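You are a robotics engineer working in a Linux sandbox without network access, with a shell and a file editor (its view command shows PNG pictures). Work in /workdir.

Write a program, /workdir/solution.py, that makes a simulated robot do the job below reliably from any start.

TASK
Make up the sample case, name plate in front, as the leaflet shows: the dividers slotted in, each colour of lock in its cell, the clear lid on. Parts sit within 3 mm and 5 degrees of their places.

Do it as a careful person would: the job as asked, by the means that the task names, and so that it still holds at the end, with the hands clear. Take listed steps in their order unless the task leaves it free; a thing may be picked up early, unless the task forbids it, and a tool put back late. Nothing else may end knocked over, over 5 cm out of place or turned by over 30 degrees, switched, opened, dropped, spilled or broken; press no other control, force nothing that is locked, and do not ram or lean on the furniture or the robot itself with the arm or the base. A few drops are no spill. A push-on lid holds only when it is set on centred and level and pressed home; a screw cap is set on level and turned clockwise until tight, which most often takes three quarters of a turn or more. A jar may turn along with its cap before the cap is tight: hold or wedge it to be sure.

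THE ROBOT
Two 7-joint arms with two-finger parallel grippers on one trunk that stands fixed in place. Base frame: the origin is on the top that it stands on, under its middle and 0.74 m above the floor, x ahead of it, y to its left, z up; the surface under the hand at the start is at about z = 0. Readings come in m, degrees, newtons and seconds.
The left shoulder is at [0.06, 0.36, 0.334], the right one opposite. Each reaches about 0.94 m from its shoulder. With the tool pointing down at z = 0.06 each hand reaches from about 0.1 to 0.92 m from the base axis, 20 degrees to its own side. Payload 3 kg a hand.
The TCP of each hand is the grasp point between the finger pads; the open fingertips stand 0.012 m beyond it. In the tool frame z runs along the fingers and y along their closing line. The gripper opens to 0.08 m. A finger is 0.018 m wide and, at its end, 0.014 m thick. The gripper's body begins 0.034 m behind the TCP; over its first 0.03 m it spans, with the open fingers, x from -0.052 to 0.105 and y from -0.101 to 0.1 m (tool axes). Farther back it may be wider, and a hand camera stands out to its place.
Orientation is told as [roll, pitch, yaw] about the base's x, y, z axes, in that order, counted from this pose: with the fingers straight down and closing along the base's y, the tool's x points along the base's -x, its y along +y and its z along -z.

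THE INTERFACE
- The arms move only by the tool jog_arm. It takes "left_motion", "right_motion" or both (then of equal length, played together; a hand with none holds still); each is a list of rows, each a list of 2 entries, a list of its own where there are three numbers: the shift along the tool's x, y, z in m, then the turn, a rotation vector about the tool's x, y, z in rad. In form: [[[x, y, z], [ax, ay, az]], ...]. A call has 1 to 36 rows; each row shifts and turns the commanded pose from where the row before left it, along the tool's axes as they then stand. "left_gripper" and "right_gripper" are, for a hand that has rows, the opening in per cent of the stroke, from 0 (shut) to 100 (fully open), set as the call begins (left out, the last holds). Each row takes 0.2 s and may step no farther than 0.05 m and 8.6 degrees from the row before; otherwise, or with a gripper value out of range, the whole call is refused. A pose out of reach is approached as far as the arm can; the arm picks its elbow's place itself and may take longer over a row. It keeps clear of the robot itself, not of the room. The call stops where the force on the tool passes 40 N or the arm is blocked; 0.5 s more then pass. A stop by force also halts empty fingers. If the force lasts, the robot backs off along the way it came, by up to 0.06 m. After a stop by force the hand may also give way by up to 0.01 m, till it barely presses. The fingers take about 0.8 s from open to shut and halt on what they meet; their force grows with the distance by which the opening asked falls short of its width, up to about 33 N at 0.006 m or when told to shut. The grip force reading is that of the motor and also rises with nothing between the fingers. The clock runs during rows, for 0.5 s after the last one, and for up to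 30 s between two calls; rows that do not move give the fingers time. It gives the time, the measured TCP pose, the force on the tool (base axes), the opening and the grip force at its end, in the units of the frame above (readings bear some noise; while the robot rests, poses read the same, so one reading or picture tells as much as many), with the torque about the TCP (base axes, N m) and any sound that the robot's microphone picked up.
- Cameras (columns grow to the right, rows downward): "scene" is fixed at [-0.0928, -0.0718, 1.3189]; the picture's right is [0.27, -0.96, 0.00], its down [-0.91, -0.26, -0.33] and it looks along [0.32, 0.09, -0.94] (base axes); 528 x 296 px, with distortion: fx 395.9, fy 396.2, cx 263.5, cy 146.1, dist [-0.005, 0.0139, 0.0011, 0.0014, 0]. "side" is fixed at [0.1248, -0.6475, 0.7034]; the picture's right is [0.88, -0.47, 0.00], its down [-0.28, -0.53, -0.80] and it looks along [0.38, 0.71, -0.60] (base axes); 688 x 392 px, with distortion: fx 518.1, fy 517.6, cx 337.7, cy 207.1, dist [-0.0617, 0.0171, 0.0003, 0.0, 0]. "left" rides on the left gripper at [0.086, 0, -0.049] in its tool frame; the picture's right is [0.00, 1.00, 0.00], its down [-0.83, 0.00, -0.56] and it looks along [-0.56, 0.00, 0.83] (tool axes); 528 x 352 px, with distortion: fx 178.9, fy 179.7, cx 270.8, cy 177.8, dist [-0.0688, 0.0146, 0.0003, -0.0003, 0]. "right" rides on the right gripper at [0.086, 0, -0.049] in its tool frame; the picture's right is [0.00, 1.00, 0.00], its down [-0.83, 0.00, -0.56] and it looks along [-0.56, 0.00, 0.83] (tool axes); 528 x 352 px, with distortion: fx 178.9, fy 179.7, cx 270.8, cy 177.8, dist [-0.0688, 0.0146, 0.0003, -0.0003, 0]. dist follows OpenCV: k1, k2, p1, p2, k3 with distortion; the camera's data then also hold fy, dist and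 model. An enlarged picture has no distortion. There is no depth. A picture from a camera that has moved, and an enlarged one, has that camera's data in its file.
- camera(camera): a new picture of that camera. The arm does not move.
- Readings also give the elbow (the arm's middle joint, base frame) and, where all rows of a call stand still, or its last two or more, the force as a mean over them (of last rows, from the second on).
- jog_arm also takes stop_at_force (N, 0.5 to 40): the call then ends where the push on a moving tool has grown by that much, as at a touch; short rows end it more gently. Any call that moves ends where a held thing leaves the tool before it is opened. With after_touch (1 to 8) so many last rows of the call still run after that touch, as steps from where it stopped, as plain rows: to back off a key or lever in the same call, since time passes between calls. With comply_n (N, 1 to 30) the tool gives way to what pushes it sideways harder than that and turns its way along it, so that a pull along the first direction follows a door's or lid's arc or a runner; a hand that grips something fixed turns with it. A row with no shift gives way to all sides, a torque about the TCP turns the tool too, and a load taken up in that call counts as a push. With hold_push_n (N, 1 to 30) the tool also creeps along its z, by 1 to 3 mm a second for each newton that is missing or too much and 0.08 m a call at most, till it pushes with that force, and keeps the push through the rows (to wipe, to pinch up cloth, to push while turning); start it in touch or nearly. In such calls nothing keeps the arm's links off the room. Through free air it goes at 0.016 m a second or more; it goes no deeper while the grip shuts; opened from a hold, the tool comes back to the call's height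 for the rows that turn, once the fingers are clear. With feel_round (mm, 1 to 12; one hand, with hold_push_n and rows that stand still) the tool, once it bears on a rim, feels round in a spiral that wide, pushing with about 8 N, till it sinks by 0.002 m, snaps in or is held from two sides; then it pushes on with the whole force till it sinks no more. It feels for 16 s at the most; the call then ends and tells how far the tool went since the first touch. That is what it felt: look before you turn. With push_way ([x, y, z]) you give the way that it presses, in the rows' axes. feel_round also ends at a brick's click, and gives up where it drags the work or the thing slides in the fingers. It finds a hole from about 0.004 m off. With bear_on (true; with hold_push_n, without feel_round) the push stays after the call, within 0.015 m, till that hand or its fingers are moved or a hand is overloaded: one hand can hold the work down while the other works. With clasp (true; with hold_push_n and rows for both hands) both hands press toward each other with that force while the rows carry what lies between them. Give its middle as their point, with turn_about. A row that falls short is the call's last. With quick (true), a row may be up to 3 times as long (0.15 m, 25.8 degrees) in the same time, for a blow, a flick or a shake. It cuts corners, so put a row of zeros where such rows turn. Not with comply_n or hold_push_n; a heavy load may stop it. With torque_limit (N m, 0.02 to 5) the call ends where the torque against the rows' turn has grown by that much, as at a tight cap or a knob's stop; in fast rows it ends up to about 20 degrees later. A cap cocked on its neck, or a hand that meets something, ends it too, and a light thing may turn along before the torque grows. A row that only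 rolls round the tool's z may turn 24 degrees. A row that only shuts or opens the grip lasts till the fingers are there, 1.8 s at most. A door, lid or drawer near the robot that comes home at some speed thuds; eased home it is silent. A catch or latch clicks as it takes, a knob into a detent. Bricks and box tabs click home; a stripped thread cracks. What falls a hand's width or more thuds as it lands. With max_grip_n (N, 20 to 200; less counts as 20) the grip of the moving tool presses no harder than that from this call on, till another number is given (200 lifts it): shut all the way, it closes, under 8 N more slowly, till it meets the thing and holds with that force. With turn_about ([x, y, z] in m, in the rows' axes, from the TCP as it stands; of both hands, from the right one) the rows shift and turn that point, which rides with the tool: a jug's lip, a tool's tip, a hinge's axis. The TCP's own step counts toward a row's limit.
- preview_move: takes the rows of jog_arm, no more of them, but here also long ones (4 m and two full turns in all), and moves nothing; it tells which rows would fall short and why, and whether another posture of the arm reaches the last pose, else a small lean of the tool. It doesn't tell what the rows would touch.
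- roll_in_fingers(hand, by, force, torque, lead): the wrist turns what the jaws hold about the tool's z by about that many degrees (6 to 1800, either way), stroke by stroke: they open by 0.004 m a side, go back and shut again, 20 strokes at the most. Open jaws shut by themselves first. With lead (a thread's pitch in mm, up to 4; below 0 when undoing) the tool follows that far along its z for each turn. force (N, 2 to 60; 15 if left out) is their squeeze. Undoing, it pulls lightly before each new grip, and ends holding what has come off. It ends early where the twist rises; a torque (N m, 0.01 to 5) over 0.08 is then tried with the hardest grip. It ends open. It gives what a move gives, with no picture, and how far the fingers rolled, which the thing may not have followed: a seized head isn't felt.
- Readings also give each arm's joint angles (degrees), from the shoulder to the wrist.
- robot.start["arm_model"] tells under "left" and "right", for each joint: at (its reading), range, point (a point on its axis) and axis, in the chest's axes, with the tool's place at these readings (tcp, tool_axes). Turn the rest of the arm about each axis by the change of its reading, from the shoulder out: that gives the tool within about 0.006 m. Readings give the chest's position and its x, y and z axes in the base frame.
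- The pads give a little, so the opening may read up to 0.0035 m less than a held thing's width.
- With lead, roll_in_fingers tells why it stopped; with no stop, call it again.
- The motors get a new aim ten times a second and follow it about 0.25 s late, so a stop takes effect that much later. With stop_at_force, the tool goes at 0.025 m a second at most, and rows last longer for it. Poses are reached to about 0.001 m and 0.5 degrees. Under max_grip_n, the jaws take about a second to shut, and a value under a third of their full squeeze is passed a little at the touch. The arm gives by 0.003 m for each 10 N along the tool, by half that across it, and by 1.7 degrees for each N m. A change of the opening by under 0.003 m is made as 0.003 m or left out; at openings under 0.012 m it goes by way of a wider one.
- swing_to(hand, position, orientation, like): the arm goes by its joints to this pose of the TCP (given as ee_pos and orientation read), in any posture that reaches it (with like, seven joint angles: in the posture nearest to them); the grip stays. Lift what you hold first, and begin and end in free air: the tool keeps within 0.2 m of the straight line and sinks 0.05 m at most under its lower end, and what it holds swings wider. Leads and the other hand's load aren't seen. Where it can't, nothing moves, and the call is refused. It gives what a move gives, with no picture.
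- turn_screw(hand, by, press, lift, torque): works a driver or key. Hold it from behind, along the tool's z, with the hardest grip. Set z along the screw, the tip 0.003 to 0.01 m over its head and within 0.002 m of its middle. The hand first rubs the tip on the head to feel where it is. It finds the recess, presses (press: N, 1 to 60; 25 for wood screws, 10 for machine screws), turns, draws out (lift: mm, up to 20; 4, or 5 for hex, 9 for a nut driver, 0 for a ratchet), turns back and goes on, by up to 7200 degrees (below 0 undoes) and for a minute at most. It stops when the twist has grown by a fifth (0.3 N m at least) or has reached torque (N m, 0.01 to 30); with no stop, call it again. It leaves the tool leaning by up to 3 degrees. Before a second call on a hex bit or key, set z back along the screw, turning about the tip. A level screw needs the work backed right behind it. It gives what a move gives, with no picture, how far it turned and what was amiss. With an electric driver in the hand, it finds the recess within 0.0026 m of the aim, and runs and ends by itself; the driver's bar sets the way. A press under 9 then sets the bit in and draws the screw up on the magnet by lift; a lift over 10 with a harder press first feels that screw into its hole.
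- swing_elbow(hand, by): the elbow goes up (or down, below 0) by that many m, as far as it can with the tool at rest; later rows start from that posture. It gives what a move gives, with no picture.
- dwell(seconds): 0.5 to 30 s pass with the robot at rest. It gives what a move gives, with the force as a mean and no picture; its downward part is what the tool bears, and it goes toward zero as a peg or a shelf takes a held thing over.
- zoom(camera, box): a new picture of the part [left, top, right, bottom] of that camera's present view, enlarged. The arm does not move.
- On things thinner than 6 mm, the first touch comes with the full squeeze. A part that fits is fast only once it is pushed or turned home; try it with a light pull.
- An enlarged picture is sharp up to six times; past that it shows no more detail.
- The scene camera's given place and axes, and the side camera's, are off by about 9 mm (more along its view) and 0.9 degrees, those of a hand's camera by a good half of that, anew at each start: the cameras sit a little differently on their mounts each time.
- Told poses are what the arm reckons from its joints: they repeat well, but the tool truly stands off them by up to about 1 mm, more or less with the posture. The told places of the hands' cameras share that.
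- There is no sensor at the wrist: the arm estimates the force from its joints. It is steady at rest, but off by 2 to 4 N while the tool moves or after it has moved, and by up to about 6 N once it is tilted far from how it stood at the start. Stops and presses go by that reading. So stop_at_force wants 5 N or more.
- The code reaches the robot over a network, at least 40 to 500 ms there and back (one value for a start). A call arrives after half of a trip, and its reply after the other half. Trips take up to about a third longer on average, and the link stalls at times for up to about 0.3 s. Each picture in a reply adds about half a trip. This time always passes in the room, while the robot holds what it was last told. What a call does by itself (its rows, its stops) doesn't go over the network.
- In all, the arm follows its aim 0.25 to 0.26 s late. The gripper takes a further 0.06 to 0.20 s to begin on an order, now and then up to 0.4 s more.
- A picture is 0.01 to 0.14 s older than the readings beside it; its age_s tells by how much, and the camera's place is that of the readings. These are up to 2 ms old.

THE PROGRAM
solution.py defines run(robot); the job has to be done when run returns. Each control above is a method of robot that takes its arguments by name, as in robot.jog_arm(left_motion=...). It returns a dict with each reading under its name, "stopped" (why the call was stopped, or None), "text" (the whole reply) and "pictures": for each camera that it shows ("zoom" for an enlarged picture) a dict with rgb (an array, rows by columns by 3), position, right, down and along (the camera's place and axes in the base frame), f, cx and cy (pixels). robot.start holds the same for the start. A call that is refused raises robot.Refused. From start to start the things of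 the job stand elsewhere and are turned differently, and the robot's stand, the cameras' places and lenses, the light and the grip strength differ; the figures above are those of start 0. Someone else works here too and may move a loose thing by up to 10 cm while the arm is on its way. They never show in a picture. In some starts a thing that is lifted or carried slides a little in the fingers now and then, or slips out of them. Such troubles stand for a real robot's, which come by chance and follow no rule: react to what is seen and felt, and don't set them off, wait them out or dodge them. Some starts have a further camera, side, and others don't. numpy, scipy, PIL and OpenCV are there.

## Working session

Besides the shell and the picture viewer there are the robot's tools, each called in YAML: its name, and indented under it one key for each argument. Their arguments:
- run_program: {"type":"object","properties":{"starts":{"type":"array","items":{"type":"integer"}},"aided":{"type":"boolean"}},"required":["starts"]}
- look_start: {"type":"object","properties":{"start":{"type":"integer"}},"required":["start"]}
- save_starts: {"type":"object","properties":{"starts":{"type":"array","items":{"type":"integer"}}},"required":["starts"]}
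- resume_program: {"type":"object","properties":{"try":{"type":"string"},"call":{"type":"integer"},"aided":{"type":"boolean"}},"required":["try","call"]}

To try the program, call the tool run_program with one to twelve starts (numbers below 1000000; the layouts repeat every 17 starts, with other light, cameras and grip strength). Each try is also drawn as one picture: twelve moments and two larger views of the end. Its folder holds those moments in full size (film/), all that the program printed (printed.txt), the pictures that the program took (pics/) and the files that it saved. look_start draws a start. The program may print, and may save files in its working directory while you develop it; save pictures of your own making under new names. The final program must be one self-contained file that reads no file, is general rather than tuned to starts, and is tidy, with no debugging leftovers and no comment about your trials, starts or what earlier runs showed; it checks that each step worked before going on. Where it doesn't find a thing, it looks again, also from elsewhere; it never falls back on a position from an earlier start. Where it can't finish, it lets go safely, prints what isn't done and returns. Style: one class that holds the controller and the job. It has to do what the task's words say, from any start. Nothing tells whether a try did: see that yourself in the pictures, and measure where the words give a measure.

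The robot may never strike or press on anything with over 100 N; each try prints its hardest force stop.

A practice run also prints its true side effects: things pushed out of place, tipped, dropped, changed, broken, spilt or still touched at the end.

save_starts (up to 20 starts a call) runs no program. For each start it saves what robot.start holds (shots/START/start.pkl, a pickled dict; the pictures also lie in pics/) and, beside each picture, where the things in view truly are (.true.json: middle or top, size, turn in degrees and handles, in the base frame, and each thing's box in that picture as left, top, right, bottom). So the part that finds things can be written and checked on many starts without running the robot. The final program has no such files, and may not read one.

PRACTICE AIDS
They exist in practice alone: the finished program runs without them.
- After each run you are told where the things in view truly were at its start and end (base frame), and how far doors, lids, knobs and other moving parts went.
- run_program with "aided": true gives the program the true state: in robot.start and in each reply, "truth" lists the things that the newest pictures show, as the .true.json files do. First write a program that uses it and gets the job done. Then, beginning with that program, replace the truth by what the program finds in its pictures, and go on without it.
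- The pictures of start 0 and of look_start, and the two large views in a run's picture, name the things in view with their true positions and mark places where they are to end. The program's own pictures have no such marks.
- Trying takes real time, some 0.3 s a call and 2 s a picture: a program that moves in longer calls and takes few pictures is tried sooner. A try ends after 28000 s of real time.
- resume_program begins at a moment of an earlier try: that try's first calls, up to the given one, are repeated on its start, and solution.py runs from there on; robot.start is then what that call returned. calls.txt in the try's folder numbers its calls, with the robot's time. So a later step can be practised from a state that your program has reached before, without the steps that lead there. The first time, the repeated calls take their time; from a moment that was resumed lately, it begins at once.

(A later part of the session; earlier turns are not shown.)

```bash
cd /workdir && sed -n 560,1130p solution.py
```

```text
    return fit(view, model, pose, np.zeros(6), yellowness, np.add(spread, loose))


def fit_held_lid(view, held):
    """The lid's pose in the hand: its knob may swivel and slide between the pads."""
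    model = carried(lid_model, held)
    first = best_of(fit_lid(view, view.hand @ frame(pitch=pitch), [0.004, 0, 0.004, 0, 0, 4],
                            [0, 0.0005, 0, 3, 3, 0], model) for pitch in range(-48, 49, 4))
    second = fit_lid(view, first[0], [0.003, 0, 0.003, 5, 2, 3], [0, 0.0005, 0, 0, 0, 0], model)
    pose, share = best_of([first, second])
    return inv(view.hand) @ pose @ held, share


def fit_lock_in_cell(view, goal):
    return best_of(fit(view, lock_model, goal @ frame(yaw=yaw), on_table(0.008, 10))
                   for yaw in (0, -18, 18))


def colour_patch(view, pose, half, colour):
    """The middle, in the pose's frame, of a broad patch of that colour in the case, or None."""
    red, _, blue = cv2.split(cv2.blur(view.rgb, (5, 5)))
    _, saturation, value = hsv(view.rgb)
    grey = (blue > 0.92 * red) & (saturation < 0.4) & ((value > 0.62) == (colour == "white"))
    shade = dye(view, colour) if colour in HUES else np.float32(grey)
    plan, points = plan_view(view, shade, pose[:2, 3], norm(half), FLOOR + LOCK_TOP, 0.001)
    points = place(inv(pose), points)
    inside = (abs(points[..., :2]) < half).all(2)
    depth = cv2.distanceTransform(np.uint8((plan > 0.3) & inside), cv2.DIST_L2, 3)
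    return points[depth > 0.7 * depth.max()].mean(0) if depth.max() > 6 else None


def fit_divider(view, half, pose, spread, loose=0):
    return fit(view, divider_top(half, half == LONG), pose, spread, pale(view), loose)


def divider_contrast(view, half, pose):
    """How many times paler the top of a divider at that pose is than what lies round it."""
    _, pixels, normals, _ = drawn(view, divider_outline(half), pose)
    around = pixels - normals * 3 * pixels_per_mm(view, pose)
    top = project(view, place(pose, np.linspace((-half, 0, STRIP_TOP), (half, 0, STRIP_TOP))))
    grey = view.rgb.min(2)
    return np.median(sample(grey, top[None])) / np.quantile(sample(grey, around[None]), 0.7)


def best_of(fits):
    return max(fits, key=lambda found: found[1], default=(None, 0.0))


def find_case(view, height):
    pattern = [(-1, 0, 0.086, 0.114), (1, 0, *CASE), (0.2, 0, 0.052, 0.080)]
    matches = [match for yaws in (range(-45, 45, 3), range(45, 135, 3))
               for match in scan(view, wood(view), 0.025, pattern, yaws, 0.003)[:2]]
    return best_of(fit_case(view, pose, on_table(0.025, 8, height)) for _, pose in matches)


def find_lid(view):
    pattern = [(sign, 0, LID[0] + out, LID[1] + out)
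               for sign, out in ((-1, 0.006), (1, 0.001), (-1, -0.005), (0, -0.01))]
    matches = scan(view, brass(view), LID_TOP, pattern, np.arange(-90, 90, 2))
    return best_of(fit_lid(view, pose, on_table(0.006, 3)) for _, pose in matches[:2])


def rack_slot(rack, x):
    return rack @ frame(x, 0, RACK_TOP, 90)


def find_rack(view):
    """The rack with the dividers in it (half length and pose), and how well these fit."""
    pattern = [(-1, 0, 0.070, 0.056), (1, 0, *RACK)]
    fits = []
    for _, rack in scan(view, wood(view), RACK_TOP, pattern, range(-90, 90, 3))[:3]:
        dividers, shares = [], [0.0]
        for x in RACK_SLOTS:
            for half in (LONG, SHORT):
                pose, share = fit_divider(view, half, rack_slot(rack, x), [0.02, 0.01, 0, 0, 0, 8])
                if share > 0.8:
                    dividers.append((half, pose))
                    shares.append(share)
                    break
        fits.append(((rack, dividers), sum(shares)))
    return best_of(fits)


def pale_strips(view, half, breadth, heights, count):
    """Poses at which a pale strip of those half sizes shows, at any of the heights."""
    pattern = [(-1, 0, half + 0.008, breadth + 0.008), (1, 0, half, breadth)]
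    shade = ramp(view.rgb.min(2), 0.9, 1.2)
    return [raised(pose, z) for z in heights
            for _, pose in scan(view, shade, z, pattern, range(0, 180, 2))[:count]]


def standing_dividers(view, half):
    """Poses and merits of what looks like a divider on its edge; its ends tell the height."""
    def model(eye):
        rows = divider_top(half, notched=False)(eye)
        return np.repeat(rows, np.where(abs(rows[:, 0]) == half, 4, 1), 0)

    return [fit(view, model, raised(top, -STRIP_TOP), on_table(0.008, 1.5, 0.014), pale(view))
            for top in pale_strips(view, half, STRIP, (0.03, 0.055), 8)]


def in_line(view, strip, other):
    """Whether the top of a divider shows, in that picture, along the top of another."""
    ends = project(view, patch(strip, (0.03, 0), STRIP_TOP))
    line = project(view, place(other, rectangle((LONG + 0.03, 0.001), STRIP_TOP, 0.002)[:, :3]))
    return norm(ends[:, None] - line, axis=2).min(1).max() < 9 * pixels_per_mm(view, other)


def lying_dividers(view, half):
    """Poses and merits of what looks like a divider on its face; its notch tells the way up."""
    model, shade, fits = carried(divider_outline(half), LYING), pale(view), []
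    slants = [frame(pitch=pitch, roll=roll) for pitch in (0, 12, -12) for roll in (0, 28, -28)]
    x, y = np.meshgrid(np.linspace(-0.008, 0.008, 33), np.linspace(0.003, 0.009, 7))
    notch = np.dstack([x, -y if half == LONG else y, 0 * x + 2 * STRIP])
    for guess in pale_strips(view, half, STRIP_TOP / 2, (0.005, 0.03), 3):
        pose, share = best_of(fit(view, model, guess @ slant, on_table(0.008, 1, 0.014), shade,
                                  [0, 0, 0, 6, 6, 1]) for slant in slants)
        for way in (pose, pose @ frame(yaw=180)):
            profile = sample(shade, project(view, place(way, notch))).mean(0)
            fits.append((way @ LYING, share * np.tanh((np.median(profile) - profile.min()) / 0.1)))
    return fits


def find_lock(view, colour):
    """The pose and the merit of what looks most like that lock, lying flat or on its side."""
    pattern = [(-1, 0, 0.031, 0.022), (1, -0.0055, 0.018, 0.011), (1, -0.004, 0.013, 0.014),
               (1, 0.017, 0.0065, 0.0068)]
    shade, fits = dye(view, colour), []
    matches = scan(view, shade, 0.01, pattern, range(0, 360, 10))[:5]
    stances = (frame(), 1.0), (ON_SIDE, 0.85)
    for (score, pose), (stance, weight) in itertools.product(matches, stances):
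        model = carried(lock_model, stance)
        guesses = [fit(view, model, pose @ turn, on_table(0.006, 14), shade)[0]
                   for turn in (frame(), frame(-0.006, yaw=180))]
        pose, share = best_of(fit(view, model, guess, on_table(0.002, 6)) for guess in guesses)
        fits.append((pose @ stance, weight * share * min(1.0, score / 0.55)))
    return best_of(fits)


def find_leaflet(*views):
    """The foot of the leaning leaflets: the nearest long, thin, dark line across the table."""
    pattern = [(-1, 0, 0.014, 0.16), (0, 0.004, 0.007, 0.16), (1, 0, 0.0015, 0.16)]
    matches = []
    for view in views:
        _, saturation, value = hsv(view.rgb)
        line = cv2.morphologyEx(np.log(value + 0.1), cv2.MORPH_BLACKHAT, np.ones((5, 5)))
        plain = cv2.erode(ramp(saturation, 0.25, 0.15) * ramp(value, 0.4, 0.5), np.ones((7, 7)))
        matches += scan(view, ramp(line, 0.01, 0.06) * plain, 0, pattern,
                        np.arange(-12, 12.1, 0.75), area=(view.eye[:2, 3] + [0.2, 0], 0.22))
    best = max([score for score, _ in matches], default=0)
    return min([pose for score, pose in matches if score > max(0.35, 0.75 * best)],
               key=lambda pose: pose[0, 3], default=None)


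def plate_seen(view, case):
    """How much brass shows in the middle of the wall that the pose takes for the front."""
    if place(inv(case), view.eye[:3, 3])[0] > -CASE[0] - 0.01:
        return 0.0
    y, z = np.meshgrid(np.linspace(-0.018, 0.018, 19), np.linspace(0.008, 0.03, 12))
    pixels = project(view, place(case, np.dstack([0 * y - CASE[0] - 0.001, y, z])))
    return float(sample(brass(view), pixels, 0).mean())


def things_round(view, lock):
    """Points on whatever stands near a lock, from a picture taken straight above it."""
    _, saturation, value = hsv(view.rgb)
    taken = (saturation > 0.3) | (value < 0.5) | (dye(view, "white") > 0.6)
    plan, points = plan_view(view, np.float32(taken), lock[:2, 3], 0.085, 0.009, 0.001)
    x, y, _ = np.moveaxis(place(inv(lock), points), -1, 0)
    taken = np.uint8((plan > 0.5) & ((abs(x) > 0.027) | (abs(y) > 0.0175)))
    taken = cv2.morphologyEx(taken, cv2.MORPH_OPEN, np.ones((3, 3)))
    border = taken > cv2.erode(taken, np.ones((3, 3)))
    return np.vstack([points[border][::2], points[::6, ::6][taken[::6, ::6] > 0]]) + [0, 0, 0.006]


# ---------------------------------------------------------------- places in the case

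def cell(index):
    return frame(ROW_OFFSET * (1 if index < 4 else -1), SLOT_PITCH * (1.5 - index % 4), FLOOR)


def seat(index):
    """Half the length and the pose of a divider: the long one, then the short ones."""
    if index == 0:
        return LONG, frame(0, 0, FLOOR, 90)
    return SHORT, frame(0, SLOT_PITCH * (2 - index), FLOOR)


def lock_holds():
    return [frame(-0.0035, 0, FINGERTIP + 0.0055, yaw) for yaw in (0, 180)]


def divider_hold(along):
    return frame(along, 0, STRIP_TOP - 0.002)


def divider_box(half):
    return [[(-half, -STRIP, 0), (half, STRIP, STRIP_TOP)]]


def lies(strip):
    return tilt_of(strip) > 45


def facing_like(pose, other):
    """Of the two ways round of a symmetric thing, the one nearer to the other pose."""
    return pose if pose[:3, 0] @ other[:3, 0] >= 0 else pose @ frame(yaw=180)


def patch(pose, half, z=0.0):
    return place(pose, [(x * half[0], y * half[1], z) for x in (1, -1) for y in (1, -1)])


def gap(pose, boxes, points):
    """The least distance from boxes at that pose to the points; below 0 within them."""
    local, boxes = place(inv(pose), points)[:, None], np.asarray(boxes)
    outside = np.maximum(boxes[:, 0] - local, local - boxes[:, 1])
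    return np.min(outside.max(2), initial=1.0)


class SampleCaseJob:
    """The controller of both arms, and the job. A step that fails raises RuntimeError."""

    def __init__(self, robot):
        self.robot = robot
        self.troubles = RuntimeError, ValueError, cv2.error, robot.Refused
        self.state = dict(robot.start)
        self.hand = "right"
        self.aim = {hand: self.pose(hand) for hand in SIDE}
        self.mount, self.white, self.balked = {}, {}, []
        self.load = None
        self.case = self.case_home = self.lid = self.rack = self.leaflet = None
        self.facing = frame()
        self.locks, self.taken_at = {}, {}
        self.tries = [itertools.count() for _ in RACK_SLOTS]
        self.placed, self.settled = set(), set()

    # ------------------------------------------------------------ moving

    def pose(self, hand=None):
        hand = hand or self.hand
        roll, pitch, yaw = self.state[f"{hand}_orientation"]
        return frame(*self.state[f"{hand}_ee_pos"], yaw, pitch, roll)

    def opening(self):
        return self.state[f"{self.hand}_opening"]

    def follow(self, poses, opening=None, rest=0, **options):
        """Leads the hand through the poses; tells whether nothing stopped it."""
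        hand, poses = self.hand, poses + poses[-1:] * rest
        if opening is not None:
            options[f"{hand}_gripper"] = float(opening / STROKE * 100)
        for first in range(0, len(poses), 36):
            rows = []
            for pose in poses[first:first + 36]:
                step, self.aim[hand] = inv(self.aim[hand]) @ pose, pose
                turn = Rotation.from_matrix(step[:3, :3]).as_rotvec()
                rows.append([(step[:3, 3] * TO_TOOL).tolist(), (turn * TO_TOOL).tolist()])
            self.state.update(self.robot.jog_arm(**{f"{hand}_motion": rows}, **options))
            if self.state["stopped"]:
                self.state.update(self.robot.dwell(seconds=1.0), stopped=self.state["stopped"])
                self.aim[hand] = self.pose()
                break
        if self.load and self.opening() < max(EMPTY, self.load.width - 0.005):
            self.state.update(self.robot.dwell(seconds=1.0))
            self.load.width = 0.0
            self.load = self.load if self.opening() > EMPTY else None
            raise RuntimeError(f"it slipped {'in' if self.load else 'out of'} the fingers")
        return not self.state["stopped"]

    def move(self, target, step=0.02, **options):
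        return self.follow(straight(self.aim[self.hand], target, step), **options)

    def feel(self, target, force=8.0, step=0.003):
        """Moves gently until a touch; tells how far above the target the hand ends.

        The force is only an estimate, so an early touch counts when it comes again.
        """
        height = np.inf
        for _ in range(4):
            self.move(target, step, stop_at_force=force)
            before, height = height, self.pose()[2, 3] - target[2, 3]
            if height < 0.0035 or before - height < 0.0015:
                break
        return height

    def fingers(self, opening):
        self.follow([self.aim[self.hand]], opening, rest=4)

    def cruise(self):
        return self.load.cruise if self.load else CRUISE

    def rise(self):
        aim = self.aim[self.hand]
        if aim[2, 3] < self.cruise() - 0.001:
            self.move(raised(aim, self.cruise() - aim[2, 3]), 0.008)

    def arrive(self, target, tolerance=0.0004, slack=0.004):
        """Takes out what is left between the hand and the target after a move."""
        for _ in range(3):
            if near(self.pose(), target, tolerance, 750 * tolerance):
                return
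            self.aim[self.hand] = self.pose()
            self.move(target, 0.01, rest=2)
        if not near(self.pose(), target, 0.004, 2.5):
            self.aim[self.hand] = self.pose()
        if not near(self.pose(), target, slack, 625 * slack):
            self.balked.append((self.hand, target))
            raise RuntimeError(f"the {self.hand} hand does not get there")

    def travel(self, target, opening=None, slack=0.004):
        """Up, across clear of the shoulder and the leaflets, and down to the target."""
        hand, start = self.hand, self.aim[self.hand]
        stations = []
        if norm((target - start)[:2, 3]) > 0.015 or apart(start, target)[1] > 10:
            a, b = polar(hand, start), polar(hand, target)
            a[2], b[2] = max(a[2], self.cruise()), max(b[2], self.cruise())
            count = int(max(apart(start, target)[0] / (0.025 if self.load else 0.035),
                            abs(b - a)[[1, 3, 4, 5]].sum() / 7.5)) + 2
            line = np.linspace(start[:2, 3], target[:2, 3], count)
            course = np.linspace(a, b, count)
            upright = np.sin(np.linspace(0, np.pi, count)) * abs(b - a)[3] / 90
            course[:, 4:] *= np.maximum(1 - upright, 0)[:, None]
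            for spot, (widest, _, *rest) in zip(line, course):
                radius, bearing = polar(hand, frame(*spot))[:2]
                station = from_polar(hand, max(radius, min(widest, 0.42)), bearing, *rest)
                while self.leaflet_gap(station) < 0.015:
                    station = frame(-0.004 * (station[2, 3] > 0.1), 0, 0.003) @ station
                stations.append(station)
        stations = [start] + stations + [target]
        poses = [pose for a, b in zip(stations, stations[1:])
                 for pose in straight(a, b, 0.012 if a is start or b is target else 0.045)]
        if not self.follow(poses, opening, rest=3):
            self.balked.append((hand, target))
            raise RuntimeError(f"the {hand} hand was stopped: {self.state['stopped']}")
        self.arrive(target, 0.0025, slack)

    def leaflet_gap(self, pose):
        """How far a hand at that pose, with what it holds, stays in front of the leaflets."""
        if self.leaflet is None:
            return 1.0
        points = np.vstack([HAND_OUTLINE, self.load.outline]) if self.load else HAND_OUTLINE
        x, _, z = place(inv(self.leaflet) @ pose, points).T
        return np.min(np.minimum(LEAFLET_SLOPE * z, LEAFLET_DEPTH) - x)

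    def strain(self, hand, pose):
        """Zero where the hand is at ease; grows toward its limits and the robot's own body."""
        palm, wrist = pose @ frame(z=0.1), pose @ frame(z=0.21)
        radii = polar(hand, palm)[0], polar(hand, wrist)[0]
        twist = abs(polar(hand, pose)[3] - WRIST_MIDDLE)
        points, other = place(pose, HAND_OUTLINE)[:, :2], SHOULDER * [1, -SIDE[hand]]
        excess = [0.32 - min(radii), max(radii) - 0.765, (twist - 140) / 600,
                  0.06 - points[:, 0].min(), 0.12 - wrist[0, 3],
                  0.085 - norm(points - other, axis=1).min(), 0.185 - norm(wrist[:2, 3] - other)]
        excess += [0.03 for which, where in self.balked
                   if which == hand and near(pose, where, 0.05, 18)]
        return np.maximum(excess, 0).sum()

    def choose(self, options, poses_of=lambda pose: [pose]):
        """Takes the hand, and gives the option, that suit best; earlier options win a tie."""
        def cost(choice):
            hand, rank = choice
            strain = max(self.strain(hand, pose) for pose in poses_of(options[rank]))
            return strain + 0.004 * (hand != self.hand) + 0.002 * rank / len(options)

        hands = [self.hand] if self.load or self.hand not in self.mount else list(self.mount)
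        hand, rank = min(itertools.product(hands, range(len(options))), key=cost)
        self.use(hand)
        return options[rank]

    def use(self, hand):
        if hand != self.hand:
            self.park()
            self.hand = hand
            self.swing(READY)

    def swing(self, rest):
        """Goes by the joints to a resting place, with the elbow up and a little outward."""
        hand, side = self.hand, SIDE[self.hand]
        pose = resting_pose(hand, rest)
        self.state.update(self.robot.swing_to(
            hand=hand, position=pose[:3, 3].tolist(), orientation=[0, 0, float(yaw_of(pose))],
            like=[side * (rest[1] + 25), 10, side * -25, 130, 0, 40, 0]))
        self.aim[hand] = self.pose() if self.state["stopped"] else pose
        if self.state["stopped"]:
            raise RuntimeError(f"the {hand} arm was stopped: {self.state['stopped']}")

    def unwind(self, rest=READY):
        """Takes out the lean that the elbow gathers as the hand goes to and fro."""
        self.rise()
        self.travel(resting_pose(self.hand, rest), slack=1.0)
        self.swing(rest)

    def park(self):
        self.unwind(READY if self.pose()[2, 3] < 0.22 else PARKED)
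        self.swing(PARKED)

    # ------------------------------------------------------------ holding

    def grasp(self, grip, width, corners, cruise=CRUISE):
        """Goes down to the grip and shuts on a thing of that width, with those corners."""
        above = raised(grip, self.aim[self.hand][2, 3] - grip[2, 3] - 0.006)
        self.move(above, 0.004, rest=1)
        self.arrive(above, 0.0006)
        if self.feel(grip, step=0.004) > 0.0025:
            raise RuntimeError("the fingers met something on the way down")
        self.fingers(0.0)
        if not max(EMPTY, width - 0.005) < self.opening() < width + 0.003:
            raise RuntimeError("the fingers did not get hold of it")
        self.carry(width, corners, cruise, self.pose())

    def pinch(self, grip, opening):
        """Shuts the fingers wherever they touch down on the way to the grip; gives the opening."""
        self.travel(level(grip, max(HOVER, grip[2, 3] + 0.03)), opening)
        self.feel(grip)
        self.fingers(0.0)
        return self.opening()

    def carry(self, width, corners, cruise, origin):
        self.load = SimpleNamespace(width=width, outline=place(inv(self.pose()), corners),
                                    cruise=cruise, origin=origin)

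    def release(self, play=0.006):
        width, self.load = self.load.width, None
        self.fingers(width + play)
        self.rise()

    def let_go(self):
        """Sets what is held down where it was taken, or else below, and lifts the hand."""
        origin = self.load.origin if self.load else None
        with suppress(*self.troubles):
            if origin is not None:
                self.rise()
                self.travel(raised(origin, 0.025))
                self.arrive(raised(origin, 0.014))
        with suppress(*self.troubles):
            if self.load and origin is not None:
                self.feel(raised(self.aim[self.hand], (origin - self.aim[self.hand])[2, 3]))
        with suppress(*self.troubles):
            if self.load or (self.opening() > EMPTY and self.pose()[2, 3] < HOVER - 0.003):
                self.load = None
                self.fingers(min(STROKE, self.opening() + 0.006))
            self.rise()

    def slide(self, touch, end):
        """Leads a thing along under shut fingertips; tells whether they got down onto it."""
        self.travel(raised(touch, 0.035), 0.0)
        self.arrive(raised(touch, 0.031), 0.0005)
        down = self.feel(raised(touch, 0.002)) < 0.002
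        if down and self.move(raised(touch, -PRESS), 0.0015, stop_at_force=25):
            if self.move(raised(end, -PRESS), 0.003, stop_at_force=20, rest=2):
                lag = frame(*(end - self.pose())[:2, 3])
                self.move(lag @ raised(end, -PRESS), 0.003, stop_at_force=20, rest=2)
            self.move(raised(self.pose(), -PRESS), rest=1)
        self.rise()
        return down

    def brush(self, path):
        """Leads shut fingertips gently down to the path and along it."""
        self.travel(level(path[0], max(HOVER, path[0][2, 3] + 0.015)), 0.0)
        going = self.feel(path[0]) < 0.002
        for pose in path[1:]:
            going = going and self.move(pose, 0.002, stop_at_force=16)
        self.rise()

    # ------------------------------------------------------------ looking

    def look(self, points):
        """An enlarged picture of the points by the hand's camera, with the table's grey as 1."""
        hand, mount = self.hand, self.mount.get(self.hand, CAMERA)
        lens = self.robot.start["pictures"][hand]
        size = np.array(lens["rgb"].shape[1::-1], float)
        pixels = np.clip(project(SimpleNamespace(eye=self.pose() @ mount, f=lens["f"], centre=(
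            lens["cx"], lens["cy"])), points), 0, size)
        extent = size * np.clip((np.ptp(pixels, axis=0) / size).max(), 1 / 6, 1)
        corner = np.clip((pixels.min(0) + pixels.max(0) - extent) / 2, 0, size - extent)
        box = np.r_[corner, np.minimum(corner + extent, size)].tolist()
        picture = self.robot.zoom(camera=hand, box=box)["pictures"]["zoom"]
        rgb = np.asarray(picture["rgb"], np.float32)
        rgb = rgb / self.white.setdefault(hand, table_colour(rgb))
        _, saturation, value = hsv(rgb)
        grey = (saturation < 0.1) & (value > 0.5)
        if grey.mean() > 0.08:
            rgb = rgb / np.median(rgb[grey], 0)
        pose = self.pose()
        axes = np.transpose([picture[name] for name in ("right", "down", "along")])
        pose[:3, :3] = Rotation.from_matrix(axes @ CAMERA[:3, :3].T).as_matrix()
        return SimpleNamespace(rgb=rgb, hand=pose, eye=pose @ mount, f=picture["f"],
                               centre=np.array([picture["cx"], picture["cy"]]),
                               screens=[(pose, hand_boxes(self.opening()))])

    def look_down(self, pose, height, half, subject=None):
        """A picture straight down from above the pose, of a patch round it or the subject."""
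        above = [level(pose, height) @ frame(yaw=yaw, pitch=34.25) @ frame(*-CAMERA[:3, 3])
                 for yaw in (0, 180, 90, -90)]
        self.travel(self.choose([p for p in above if self.leaflet_gap(p) > 0.015]
                                or [max(above, key=self.leaflet_gap)]), 0.0, slack=0.035)
        view = self.look(patch(level(pose) if subject is None else subject, half))
        view.area = pose[:2, 3], half[0]
        return view

    def search(self, name, find, last, height=0.26, half=(0.15, 0.2)):
        """Looks where the thing was last seen, then from elsewhere, till find gives it."""
        spots = [(frame(*spot), 0.42, (0.28, 0.36)) for spot in LOOKOUTS]
        if last is not None:
            spots.sort(key=lambda spot: apart(spot[0], last)[0])
            spots = [(last, height, half), (level(last), 0.3, (0.2, 0.26))] + spots
        for spot, height, half in spots:
            found = find(self.look_down(spot, height, half))
            if found is not None:
                return found
        raise RuntimeError(f"the {name} is nowhere to be seen")

    def see_case(self, view):
        pose, share = find_case(view, 0 if self.hand in self.mount else 0.014)
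        if share < 0.55:
            return None
        self.case = facing_like(level(pose), self.facing)
        return self.case

    def refit_case(self, view):
        """Measures the case anew near its known place; tells whether it still stands there."""
        pose, share = fit_case(view, self.case, on_table(0.008, 3), on_table(0, 0, 0.002))
        if share < 0.5:
            return False
        before, self.case = self.case, level(pose)
        return apart(before, self.case)[0] < 0.005

    def case_screens(self, dividers):
        return [(self.case, case_walls())] + [(self.case @ goal, divider_box(half))
                                              for half, goal in map(seat, dividers)]

    def inspect(self, picture):
        """A picture, by the given means, in which the case has just been measured."""
        for _ in range(4):
            view = picture()
            if self.refit_case(view):
                return view
            self.search("case", self.see_case, self.case, 0.32, (0.22, 0.28))
        raise RuntimeError("the case cannot be measured")

    def top_view(self, spot=np.eye(4), height=0.24):
        half = np.add(CASE, 0.03)
        return self.inspect(lambda: self.look_down(self.case @ spot, height, half, self.case))

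    def slanted_view(self, yaws, back, margin):
        self.travel(self.choose([self.case @ frame(yaw=yaw) @ frame(-back, 0, 0.135)
                                 for yaw in yaws]), STROKE)
        return self.look(patch(self.case, np.add(CASE, margin), 0.03))

    def calibrate(self):
        """Finds from all round the case how the hand's camera sits, and the name plate."""
        self.search("case", self.see_case, self.case, 0.32, (0.22, 0.28))
        self.case = facing_like(self.case, frame())
        if self.case_home is None:
            self.case_home = self.case
        views, poses = [], []
        for yaws, side in (([0], 1), ([0], -1), ([90, -90], 0), ([180], 1), ([180], -1)):
            stands = [self.case @ frame(yaw=yaw + turn) @ frame(-back, 0.06 * side, 0.14)
                      for turn in (0, 35, -35) for yaw in yaws for back in (0.04, 0.02, 0.0)]
            self.travel(self.choose(stands), STROKE)
            views.append(self.look(patch(self.case, np.add(CASE, 0.035), 0.03)))
            pose, share = fit_case(views[-1], self.case, on_table(0.03, 2, 0.016),
                                   [0, 0, 0, 2, 2, 0])
            if share < 0.5:
                raise RuntimeError("the case is not where it was")
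            poses.append(pose)
        mount, case, misfit = agreed_mount(views, poses)
        if misfit > 2.0:
            raise RuntimeError("the views of the case do not agree")
        plates = [max(plate_seen(view, pose @ frame(yaw=yaw)) for view, pose in zip(views, poses))
```

```bash
cd /workdir && sed -n 1130,1480p solution.py
```

```text
        plates = [max(plate_seen(view, pose @ frame(yaw=yaw)) for view, pose in zip(views, poses))
                  for yaw in (0, 180)]
        self.mount[self.hand] = mount
        self.case = self.facing = case @ frame(yaw=180 * (plates[1] > max(plates[0], 0.2)))

    def calibrate_hand(self, hand):
        self.use(hand)
        self.calibrate()

    def survey(self):
        """Finds the leaflets, and notes where the parts lie."""
        views = [self.look_down(frame(*spot), 0.42, (0.3, 0.36)) for spot in LOOKOUTS[:2]]
        self.leaflet = find_leaflet(*views)
        if self.leaflet is None:
            self.leaflet = self.search("leaflet", find_leaflet, None)
        self.see_rack(LONG, *views)
        self.see_lid(*views)
        for colour in PLAN:
            self.see_lock(colour, *views)

    def bare_table(self, view):
        """The view with the case and the leaflets left out."""
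        case = [[(-CASE[0] - 0.002, -CASE[1] - 0.002, 0), (*np.add(CASE, 0.002), CASE_TOP)]]
        screens = [(self.case, case), (self.leaflet, [[(0.04, -2, 0), (2, 2, 0.03)]])]
        return SimpleNamespace(**{**vars(view), "screens": view.screens + screens})

    def see_rack(self, half, *views):
        """The rack's dividers, if one of that half length is among them."""
        found, merit = best_of(find_rack(self.bare_table(view)) for view in views)
        rack, dividers = found if merit else (None, [])
        if half not in [size for size, _ in dividers]:
            return None
        if len(dividers) < 3 and (self.rack is None or not near(rack, self.rack, 0.2)):
            return None
        self.rack = facing_like(rack, frame())
        return dividers

    def see_stray(self, index, view):
        """The pose of a divider that is neither in the rack nor in its slots, or None."""
        homes = [rack_slot(self.rack, x) for x in RACK_SLOTS]
        homes += [self.case @ seat(before)[1] for before in range(index)]

        def astray(strip):
            at_home = not lies(strip) and any(in_line(view, strip, home) for home in homes)
            return (inv(self.leaflet) @ strip)[0, 3] < -0.03 and not at_home

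        for find, least in ((lying_dividers, 0.72), (standing_dividers, 0.93)):
            strip, merit = best_of(one for one in find(view, seat(index)[0]) if astray(one[0]))
            if merit > least:
                return strip
        return None

    def see_lid(self, *views):
        pose, share = best_of(map(find_lid, views))
        if share < 0.55:
            return None
        self.lid = pose
        return pose

    def see_lock(self, colour, *views):
        pose, merit = best_of(find_lock(self.bare_table(view), colour) for view in views)
        if merit < (0.6 if colour == "black" else 0.47):
            return None
        self.locks[colour] = pose
        return views[0]

    # ------------------------------------------------------------ the case

    def case_goal(self):
        """Where the case should go to face the front with room round it; None if it does."""
        spot, yaw = self.case[:2, 3], yaw_of(self.case)
        if norm(spot) > 0.2 and abs(yaw) < 32:
            return None
        home = self.case_home[:2, 3] * max(1.0, 0.23 / norm(self.case_home[:2, 3]))
        while norm(spot) < 0.22:
            spot = spot + 0.1 * (home - spot)
        return frame(*spot, yaw=yaw if abs(yaw) < 32 else 0)

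    def set_case(self):
        """Turns and slides the case by its walls, a stretch at a time."""
        for _ in range(8):
            if self.case_goal() is None:
                return
            self.top_view()
            goal = self.case_goal()
            if goal is None:
                return
            path = straight(self.case, goal, 0.004)
            path = path[:int(np.ceil(len(path) / (apart(self.case, goal)[1] // 65 + 1)))]
            walls = [frame(side * (CASE[0] - 0.005), SLOT_PITCH / 2, CASE_TOP, yaw + 90)
                     for side in (1, -1) for yaw in (0, 180)]
            walls += [frame(ROW_OFFSET, side * (CASE[1] - 0.005), CASE_TOP, yaw)
                      for side in (1, -1) for yaw in (0, 180)]
            stages = path[0], path[len(path) // 2], path[-1]
            hold = self.choose(walls, lambda wall: [stage @ wall for stage in stages])
            self.travel(raised(self.case @ hold, 0.03), 0.022)
            self.grasp(self.case @ hold, 0.010, patch(self.case, CASE))
            self.load.origin = None
            self.follow([pose @ hold for pose in path], stop_at_force=20)
            self.release(0.008)
            self.case = self.facing = level(self.pose() @ inv(hold))
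        raise RuntimeError("the case does not go where it should")

    def hover_at_case(self, hover):
        """Brings the loaded hand to that pose in the case's frame, wherever the case is now."""
        for _ in range(5):
            if self.case_goal() is not None:
                raise RuntimeError("the case has been moved out of the way")
            self.travel(self.case @ hover)
            if self.refit_case(self.look(patch(self.case, np.add(CASE, 0.01), 0.03))):
                return
            for ahead, height in ((0.03, 0.13), (-0.03, 0.18), (0.08, 0.26)):
                self.travel(level(self.case @ hover, height) @ frame(ahead))
                view = self.look(patch(self.case, (0.25, 0.25)))
                view.area = self.case[:2, 3], 0.14
                if self.see_case(view) is not None:
                    break
        raise RuntimeError("the case cannot be measured")

    # ------------------------------------------------------------ the dividers

    def take_divider(self, half, strip, hold):
        """Grips a standing divider; gives its pose in the hand."""
        self.travel(raised(strip @ hold, 0.032), 0.014)
        view = self.look(patch(strip, (half + 0.012, 0.02), STRIP_TOP))
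        seen, share = fit_divider(view, half, strip, on_table(0.005, 3))
        if share < 0.45 or apart(seen, strip)[0] > 0.005:
            raise RuntimeError("the divider is not where it was")
        self.grasp(seen @ hold, 2 * STRIP, patch(seen, (half, STRIP)))
        x, _, z = (inv(self.pose()) @ seen)[:3, 3]
        return frame(x, 0, z)

    def draw_rack(self, dividers, distance):
        """Draws the rack away from the leaflets by its nearest divider."""
        half, strip = max(dividers, key=lambda divider: self.leaflet_gap(divider[1]))
        hold, pull = frame(z=STRIP_TOP - 0.003), frame(*-distance * self.leaflet[:3, 0])
        if self.leaflet_gap(strip @ hold) < 0.002:
            raise RuntimeError("the rack stands too near the leaflet")
        strip = self.choose([strip, strip @ frame(yaw=180)], lambda s: [s @ hold, pull @ s @ hold])
        self.take_divider(half, strip, hold)
        self.load.origin = None
        self.move(pull @ self.aim[self.hand], 0.003, stop_at_force=14)
        self.release(0.009)
        self.rack = pull @ self.rack

    def fetch_divider(self, half, goal):
        """Lifts a divider from the rack; gives its pose in the hand."""
        hold = divider_hold(0.0775 - half)
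        for _ in range(3):
            dividers = self.search("divider", partial(self.see_rack, half), self.rack,
                                   0.25, (0.1, 0.15))
            strip = max((pose for size, pose in dividers if size == half), key=self.leaflet_gap)
            ways = [(strip @ frame(yaw=a), goal @ frame(yaw=b)) for b in (0, 180) for a in (0, 180)]
            strip, _ = self.choose(ways, lambda w: [w[0] @ hold, self.case @ w[1] @ hold])
            room = self.leaflet_gap(strip @ hold)
            if room > 0.005:
                return self.take_divider(half, strip, hold)
            self.draw_rack(dividers, 0.011 - room)
        raise RuntimeError("the rack does not come clear of the leaflet")

    def measure_stray(self, index, strip):
        """Looks at a fallen divider from straight above; gives its pose, or None."""
        for _ in range(3):
            spot = facing_like(level(strip) @ frame(yaw=90), frame())
            strip = self.see_stray(index, self.look_down(spot, 0.25, (0.07, 0.14)))
            if strip is None or near(level(strip), spot, 0.025):
                break
        return strip

    def find_stray(self, index):
        """Looks between the case and the rack for a divider that has fallen."""
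        for spot in np.linspace(self.case[:2, 3], self.rack[:2, 3], 3):
            strip = self.see_stray(index, self.look_down(frame(*spot), 0.3, (0.18, 0.24)))
            strip = None if strip is None else self.measure_stray(index, strip)
            if strip is not None:
                return strip
        return None

    def shelve(self, half, strip, along):
        """Picks up a fallen divider and sets it across a corner of the case, its ends free."""
        width, base = (STRIP_TOP, strip @ inv(LYING)) if lies(strip) else (2 * STRIP, strip)
        shelves = [frame(RIM[0] - 0.02, side * (RIM[1] - 0.02), CASE_TOP, yaw - 45 * side)
                   for side in (1, -1) for yaw in (0, 180)]
        holds = [frame(along, 0, FINGERTIP - 0.008 * lies(strip), yaw) for yaw in (0, 180)]
        base = level(base, place(base, (along, 0, 0))[2])
        holds = [hold for hold in holds if self.leaflet_gap(base @ hold) > 0]
        if not holds:
            raise RuntimeError("the divider has fallen too near the leaflet")
        shelf, hold = self.choose(list(itertools.product(shelves, holds)),
                                  lambda way: [base @ way[1], self.case @ way[0] @ way[1]])
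        if not max(EMPTY, width - 0.005) < self.pinch(base @ hold, width + 0.011) < width + 0.001:
            raise RuntimeError("the fingers did not get hold of the fallen divider")
        self.carry(width, patch(base, (half, width / 2)), 0.12, self.pose())
        self.rise()
        self.hover_at_case(frame(z=self.cruise(), yaw=yaw_of(shelf @ hold)))
        self.travel(level(self.case @ shelf @ hold, self.cruise()))
        self.feel(level(self.case @ shelf @ hold, CASE_TOP + 0.006))
        self.release()
        return self.case @ shelf

    def hand_over(self, half, strip):
        """Turns a shelved divider upright by passing it to the other hand; gives its pose there."""
        face = level(strip @ inv(LYING), CASE_TOP)
        end = frame(0.003 - half, 0, FINGERTIP - (0.005 if half == LONG else 0.001))
        turns = [turn for turn in (frame(), frame(yaw=180))
                 if self.leaflet_gap(face @ turn @ end) > 0.005]
        turn = self.choose(turns, lambda turn: [face @ turn @ end])
        self.travel(raised(face @ turn @ end, 0.03), 0.036)
        self.grasp(face @ turn @ end, STRIP_TOP, patch(face, (half, STRIP_TOP / 2)))
        offer = frame(*MEETING, 90 - 90 * SIDE[self.hand], roll=-45) @ turn
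        self.rise()
        self.travel(offer @ frame(-HANDS_APART / 2))
        strip = facing_like(self.pose() @ inv(turn @ end) @ LYING, offer @ frame(yaw=180))
        hold = divider_hold(-end[0, 3] - HANDS_APART)
        keeper, load = self.hand, self.load
        self.hand, self.load = OTHER[keeper], None
        try:
            self.travel(strip @ hold @ frame(z=0.04), 0.04)
            self.move(strip @ hold, 0.004, rest=2)
            self.arrive(strip @ hold, 0.001)
            self.fingers(0.0)
            if self.opening() < EMPTY:
                raise RuntimeError("the other hand did not get hold of the divider")
            self.carry(2 * STRIP, patch(strip, (half, STRIP)), CRUISE, face @ hold)
            keeper, load = self.hand, self.load
        finally:
            self.hand, self.load = OTHER[keeper], None
            with suppress(*self.troubles):
                self.fingers(0.05)
                self.move(self.aim[self.hand] @ frame(-0.02, 0, 0.14))
                self.park()
            self.hand, self.load = keeper, load
        return inv(hold)

    def retrieve_divider(self, index, along):
        """Takes up a divider that has fallen, if one has; gives its pose in the hand."""
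        half, _ = seat(index)
        strip = self.find_stray(index)
        if strip is None:
            return None
        strip = self.measure_stray(index, self.shelve(half, strip, along))
        if strip is None or strip[2, 3] < CASE_TOP - 0.016:
            raise RuntimeError("the divider did not stay on the rim")
        if lies(strip):
            return self.hand_over(half, strip)
        strip, hold = level(strip, CASE_TOP), divider_hold(0.0775 - half)
        strip = self.choose([strip, strip @ frame(yaw=180)], lambda strip: [strip @ hold])
        return self.take_divider(half, strip, hold)

    def slot_divider(self, index):
        half, goal = seat(index)
        tries, held = next(self.tries[index]), None
        if tries and self.rack is not None:
            if self.divider_seated(index):
                return
            held = self.retrieve_divider(index, (0, 0.8, -0.8, 0.4, -0.4)[(tries - 1) % 5] * half)
        self.insert_divider(half, self.fetch_divider(half, goal) if held is None else held, goal)
        if not self.divider_seated(index):
            raise RuntimeError("the divider is not down in its slots")

    def insert_divider(self, half, held, goal):
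        goal = self.choose([goal, goal @ frame(yaw=180)], lambda way: [self.case @ way @ inv(held)])
        for _ in range(4):
            self.rise()
            self.hover_at_case(level(goal @ inv(held), CRUISE))
            view = self.look(patch(self.pose() @ frame(-0.05), (0.042, 0.01)))
            seen, share = fit(view, divider_outline(half), view.hand @ held,
                              [0.012, 0.001, 0, 0, 0, 0], pale(view), [0, 0, 0, 0.3, 0, 0.5])
            if share > 0.6:
                held = level(inv(view.hand) @ seen, held[2, 3])
            target = self.case @ goal @ inv(held)
            self.move(raised(target, 0.035), 0.004, rest=1)
            self.arrive(raised(target, 0.035))
            if self.feel(raised(target, -0.002), 9.0) < 0.009:
                self.release()
                return
        raise RuntimeError("the divider does not go into its slots")

    def divider_seated(self, index):
        """Tells whether the divider sits on the floor; presses down an end that does not."""
        half, goal = seat(index)
        for _ in range(4):
            view = self.inspect(lambda: self.slanted_view((-45, 45, -135, 135), 0.03, 0.012))
            view.screens += self.case_screens(range(index))
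            seen, share = fit(view, divider_outline(half), self.case @ goal,
                              [0.002, 0, 0.014, 0, 5, 0], pale(view))
            if share < 0.35 or divider_contrast(view, half, seen) < 1.8:
                return False
            heights = place(inv(self.case @ goal) @ seen, [(-half, 0, 0), (half, 0, 0)])[:, 2]
            if heights.max() < 0.003:
                return True
            top = frame((half - 0.025) * (2 * heights.argmax() - 1), 0, STRIP_TOP + FINGERTIP)
            press = self.choose([self.case @ goal @ top @ frame(yaw=yaw) for yaw in (0, 180)])
            self.travel(raised(press, 0.03), 0.0)
            height = self.feel(raised(press, -0.003), 14.0, 0.002) - 0.003
            self.rise()
            if abs(height) < 0.0015:
                return True
        return False

    # ------------------------------------------------------------ the locks

    def room_for_grip(self, lock, things):
        """What the fingers and the hand have to spare at a lock, for both ways round."""
        return [min(gap(lock @ hold, hand_boxes(0.036), things),
                    self.leaflet_gap(lock @ hold) - 0.005) for hold in lock_holds()]

    def make_room(self, lock, top, things):
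        """Slides and turns a lock on the table to where the fingers get round it."""
        free = min(gap(lock, LOCK_FOOTPRINT, things), 0.003) - 0.0005
        x, y, z = place(lock, (LOCK_MIDDLE, 0, top))
        shifts = [(0, 0)] + [frame(yaw=way)[:2, 0] * distance for way in range(0, 360, 30)
                             for distance in (0.008, 0.016, 0.026, 0.04)]
        manners = [(turn, frame(z=FINGERTIP)) for turn in range(-60, 61, 15)]
        manners += [(0, frame(-0.005, pitch=-14) @ frame(0.008, 0, FINGERTIP))]
        plans = []
        for (dx, dy), (turn, hand) in itertools.product(shifts, manners):
            touch, end = frame(x, y, z, -turn / 2) @ hand, frame(x + dx, y + dy, z, turn / 2) @ hand
            if min(self.leaflet_gap(touch), self.leaflet_gap(end)) > 0.003:
                goal = end @ inv(touch) @ lock
                shoves = any(gap(pose, LOCK_FOOTPRINT, things) < free
                             for pose in straight(lock, goal, 0.01)[::-2])
                room = min(max(self.room_for_grip(goal, things)), 0.005)
                effort = 0.03 * np.hypot(dx, dy) + 2e-5 * abs(turn) + 2e-4 * tilt_of(hand)
                plans.append((room - effort - 0.01 * shoves, touch, end))
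        if not plans:
            raise RuntimeError("there is no room to take hold of the lock")
        _, touch, end = max(plans, key=lambda plan: plan[0])
        self.choose([touch], lambda _: [touch, end])
        return end @ inv(touch) @ lock if self.slide(touch, end) else lock

    def topple(self, lock, things):
        """Tips over a lock that stands on its side, toward where there is more room."""
        def room(side):
            return gap(lock @ frame(0, side * 0.023), LOCK_FOOTPRINT, things)

        arc = ((-0.014, 0.013), (0.001, LOCK_SIDE_TOP), (0.018, LOCK_SIDE_TOP))
        paths = [[lock @ frame(LOCK_MIDDLE, side * (y - lead), z + FINGERTIP, yaw) for y, z in arc]
                 for side in sorted((1, -1), key=room, reverse=True)
                 for yaw, lead in ((90, 0.009), (-90, 0.009), (0, 0.014), (180, 0.014))]
        paths = [path for path in paths if min(map(self.leaflet_gap, path)) > 0.002]
        if not paths:
            raise RuntimeError("the lock stands too near the leaflet")
        self.brush(self.choose(paths, lambda path: path))

    def free_lock(self, colour):
        """Gets the lock to lie flat with room round it; gives its pose and the holds that fit."""
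        for tries_left in range(5, -1, -1):
            view = self.search(f"{colour} lock", partial(self.see_lock, colour),
                               frame(*self.locks[colour][:2, 3]) if colour in self.locks else None,
                               0.22, (0.085, 0.12))
```

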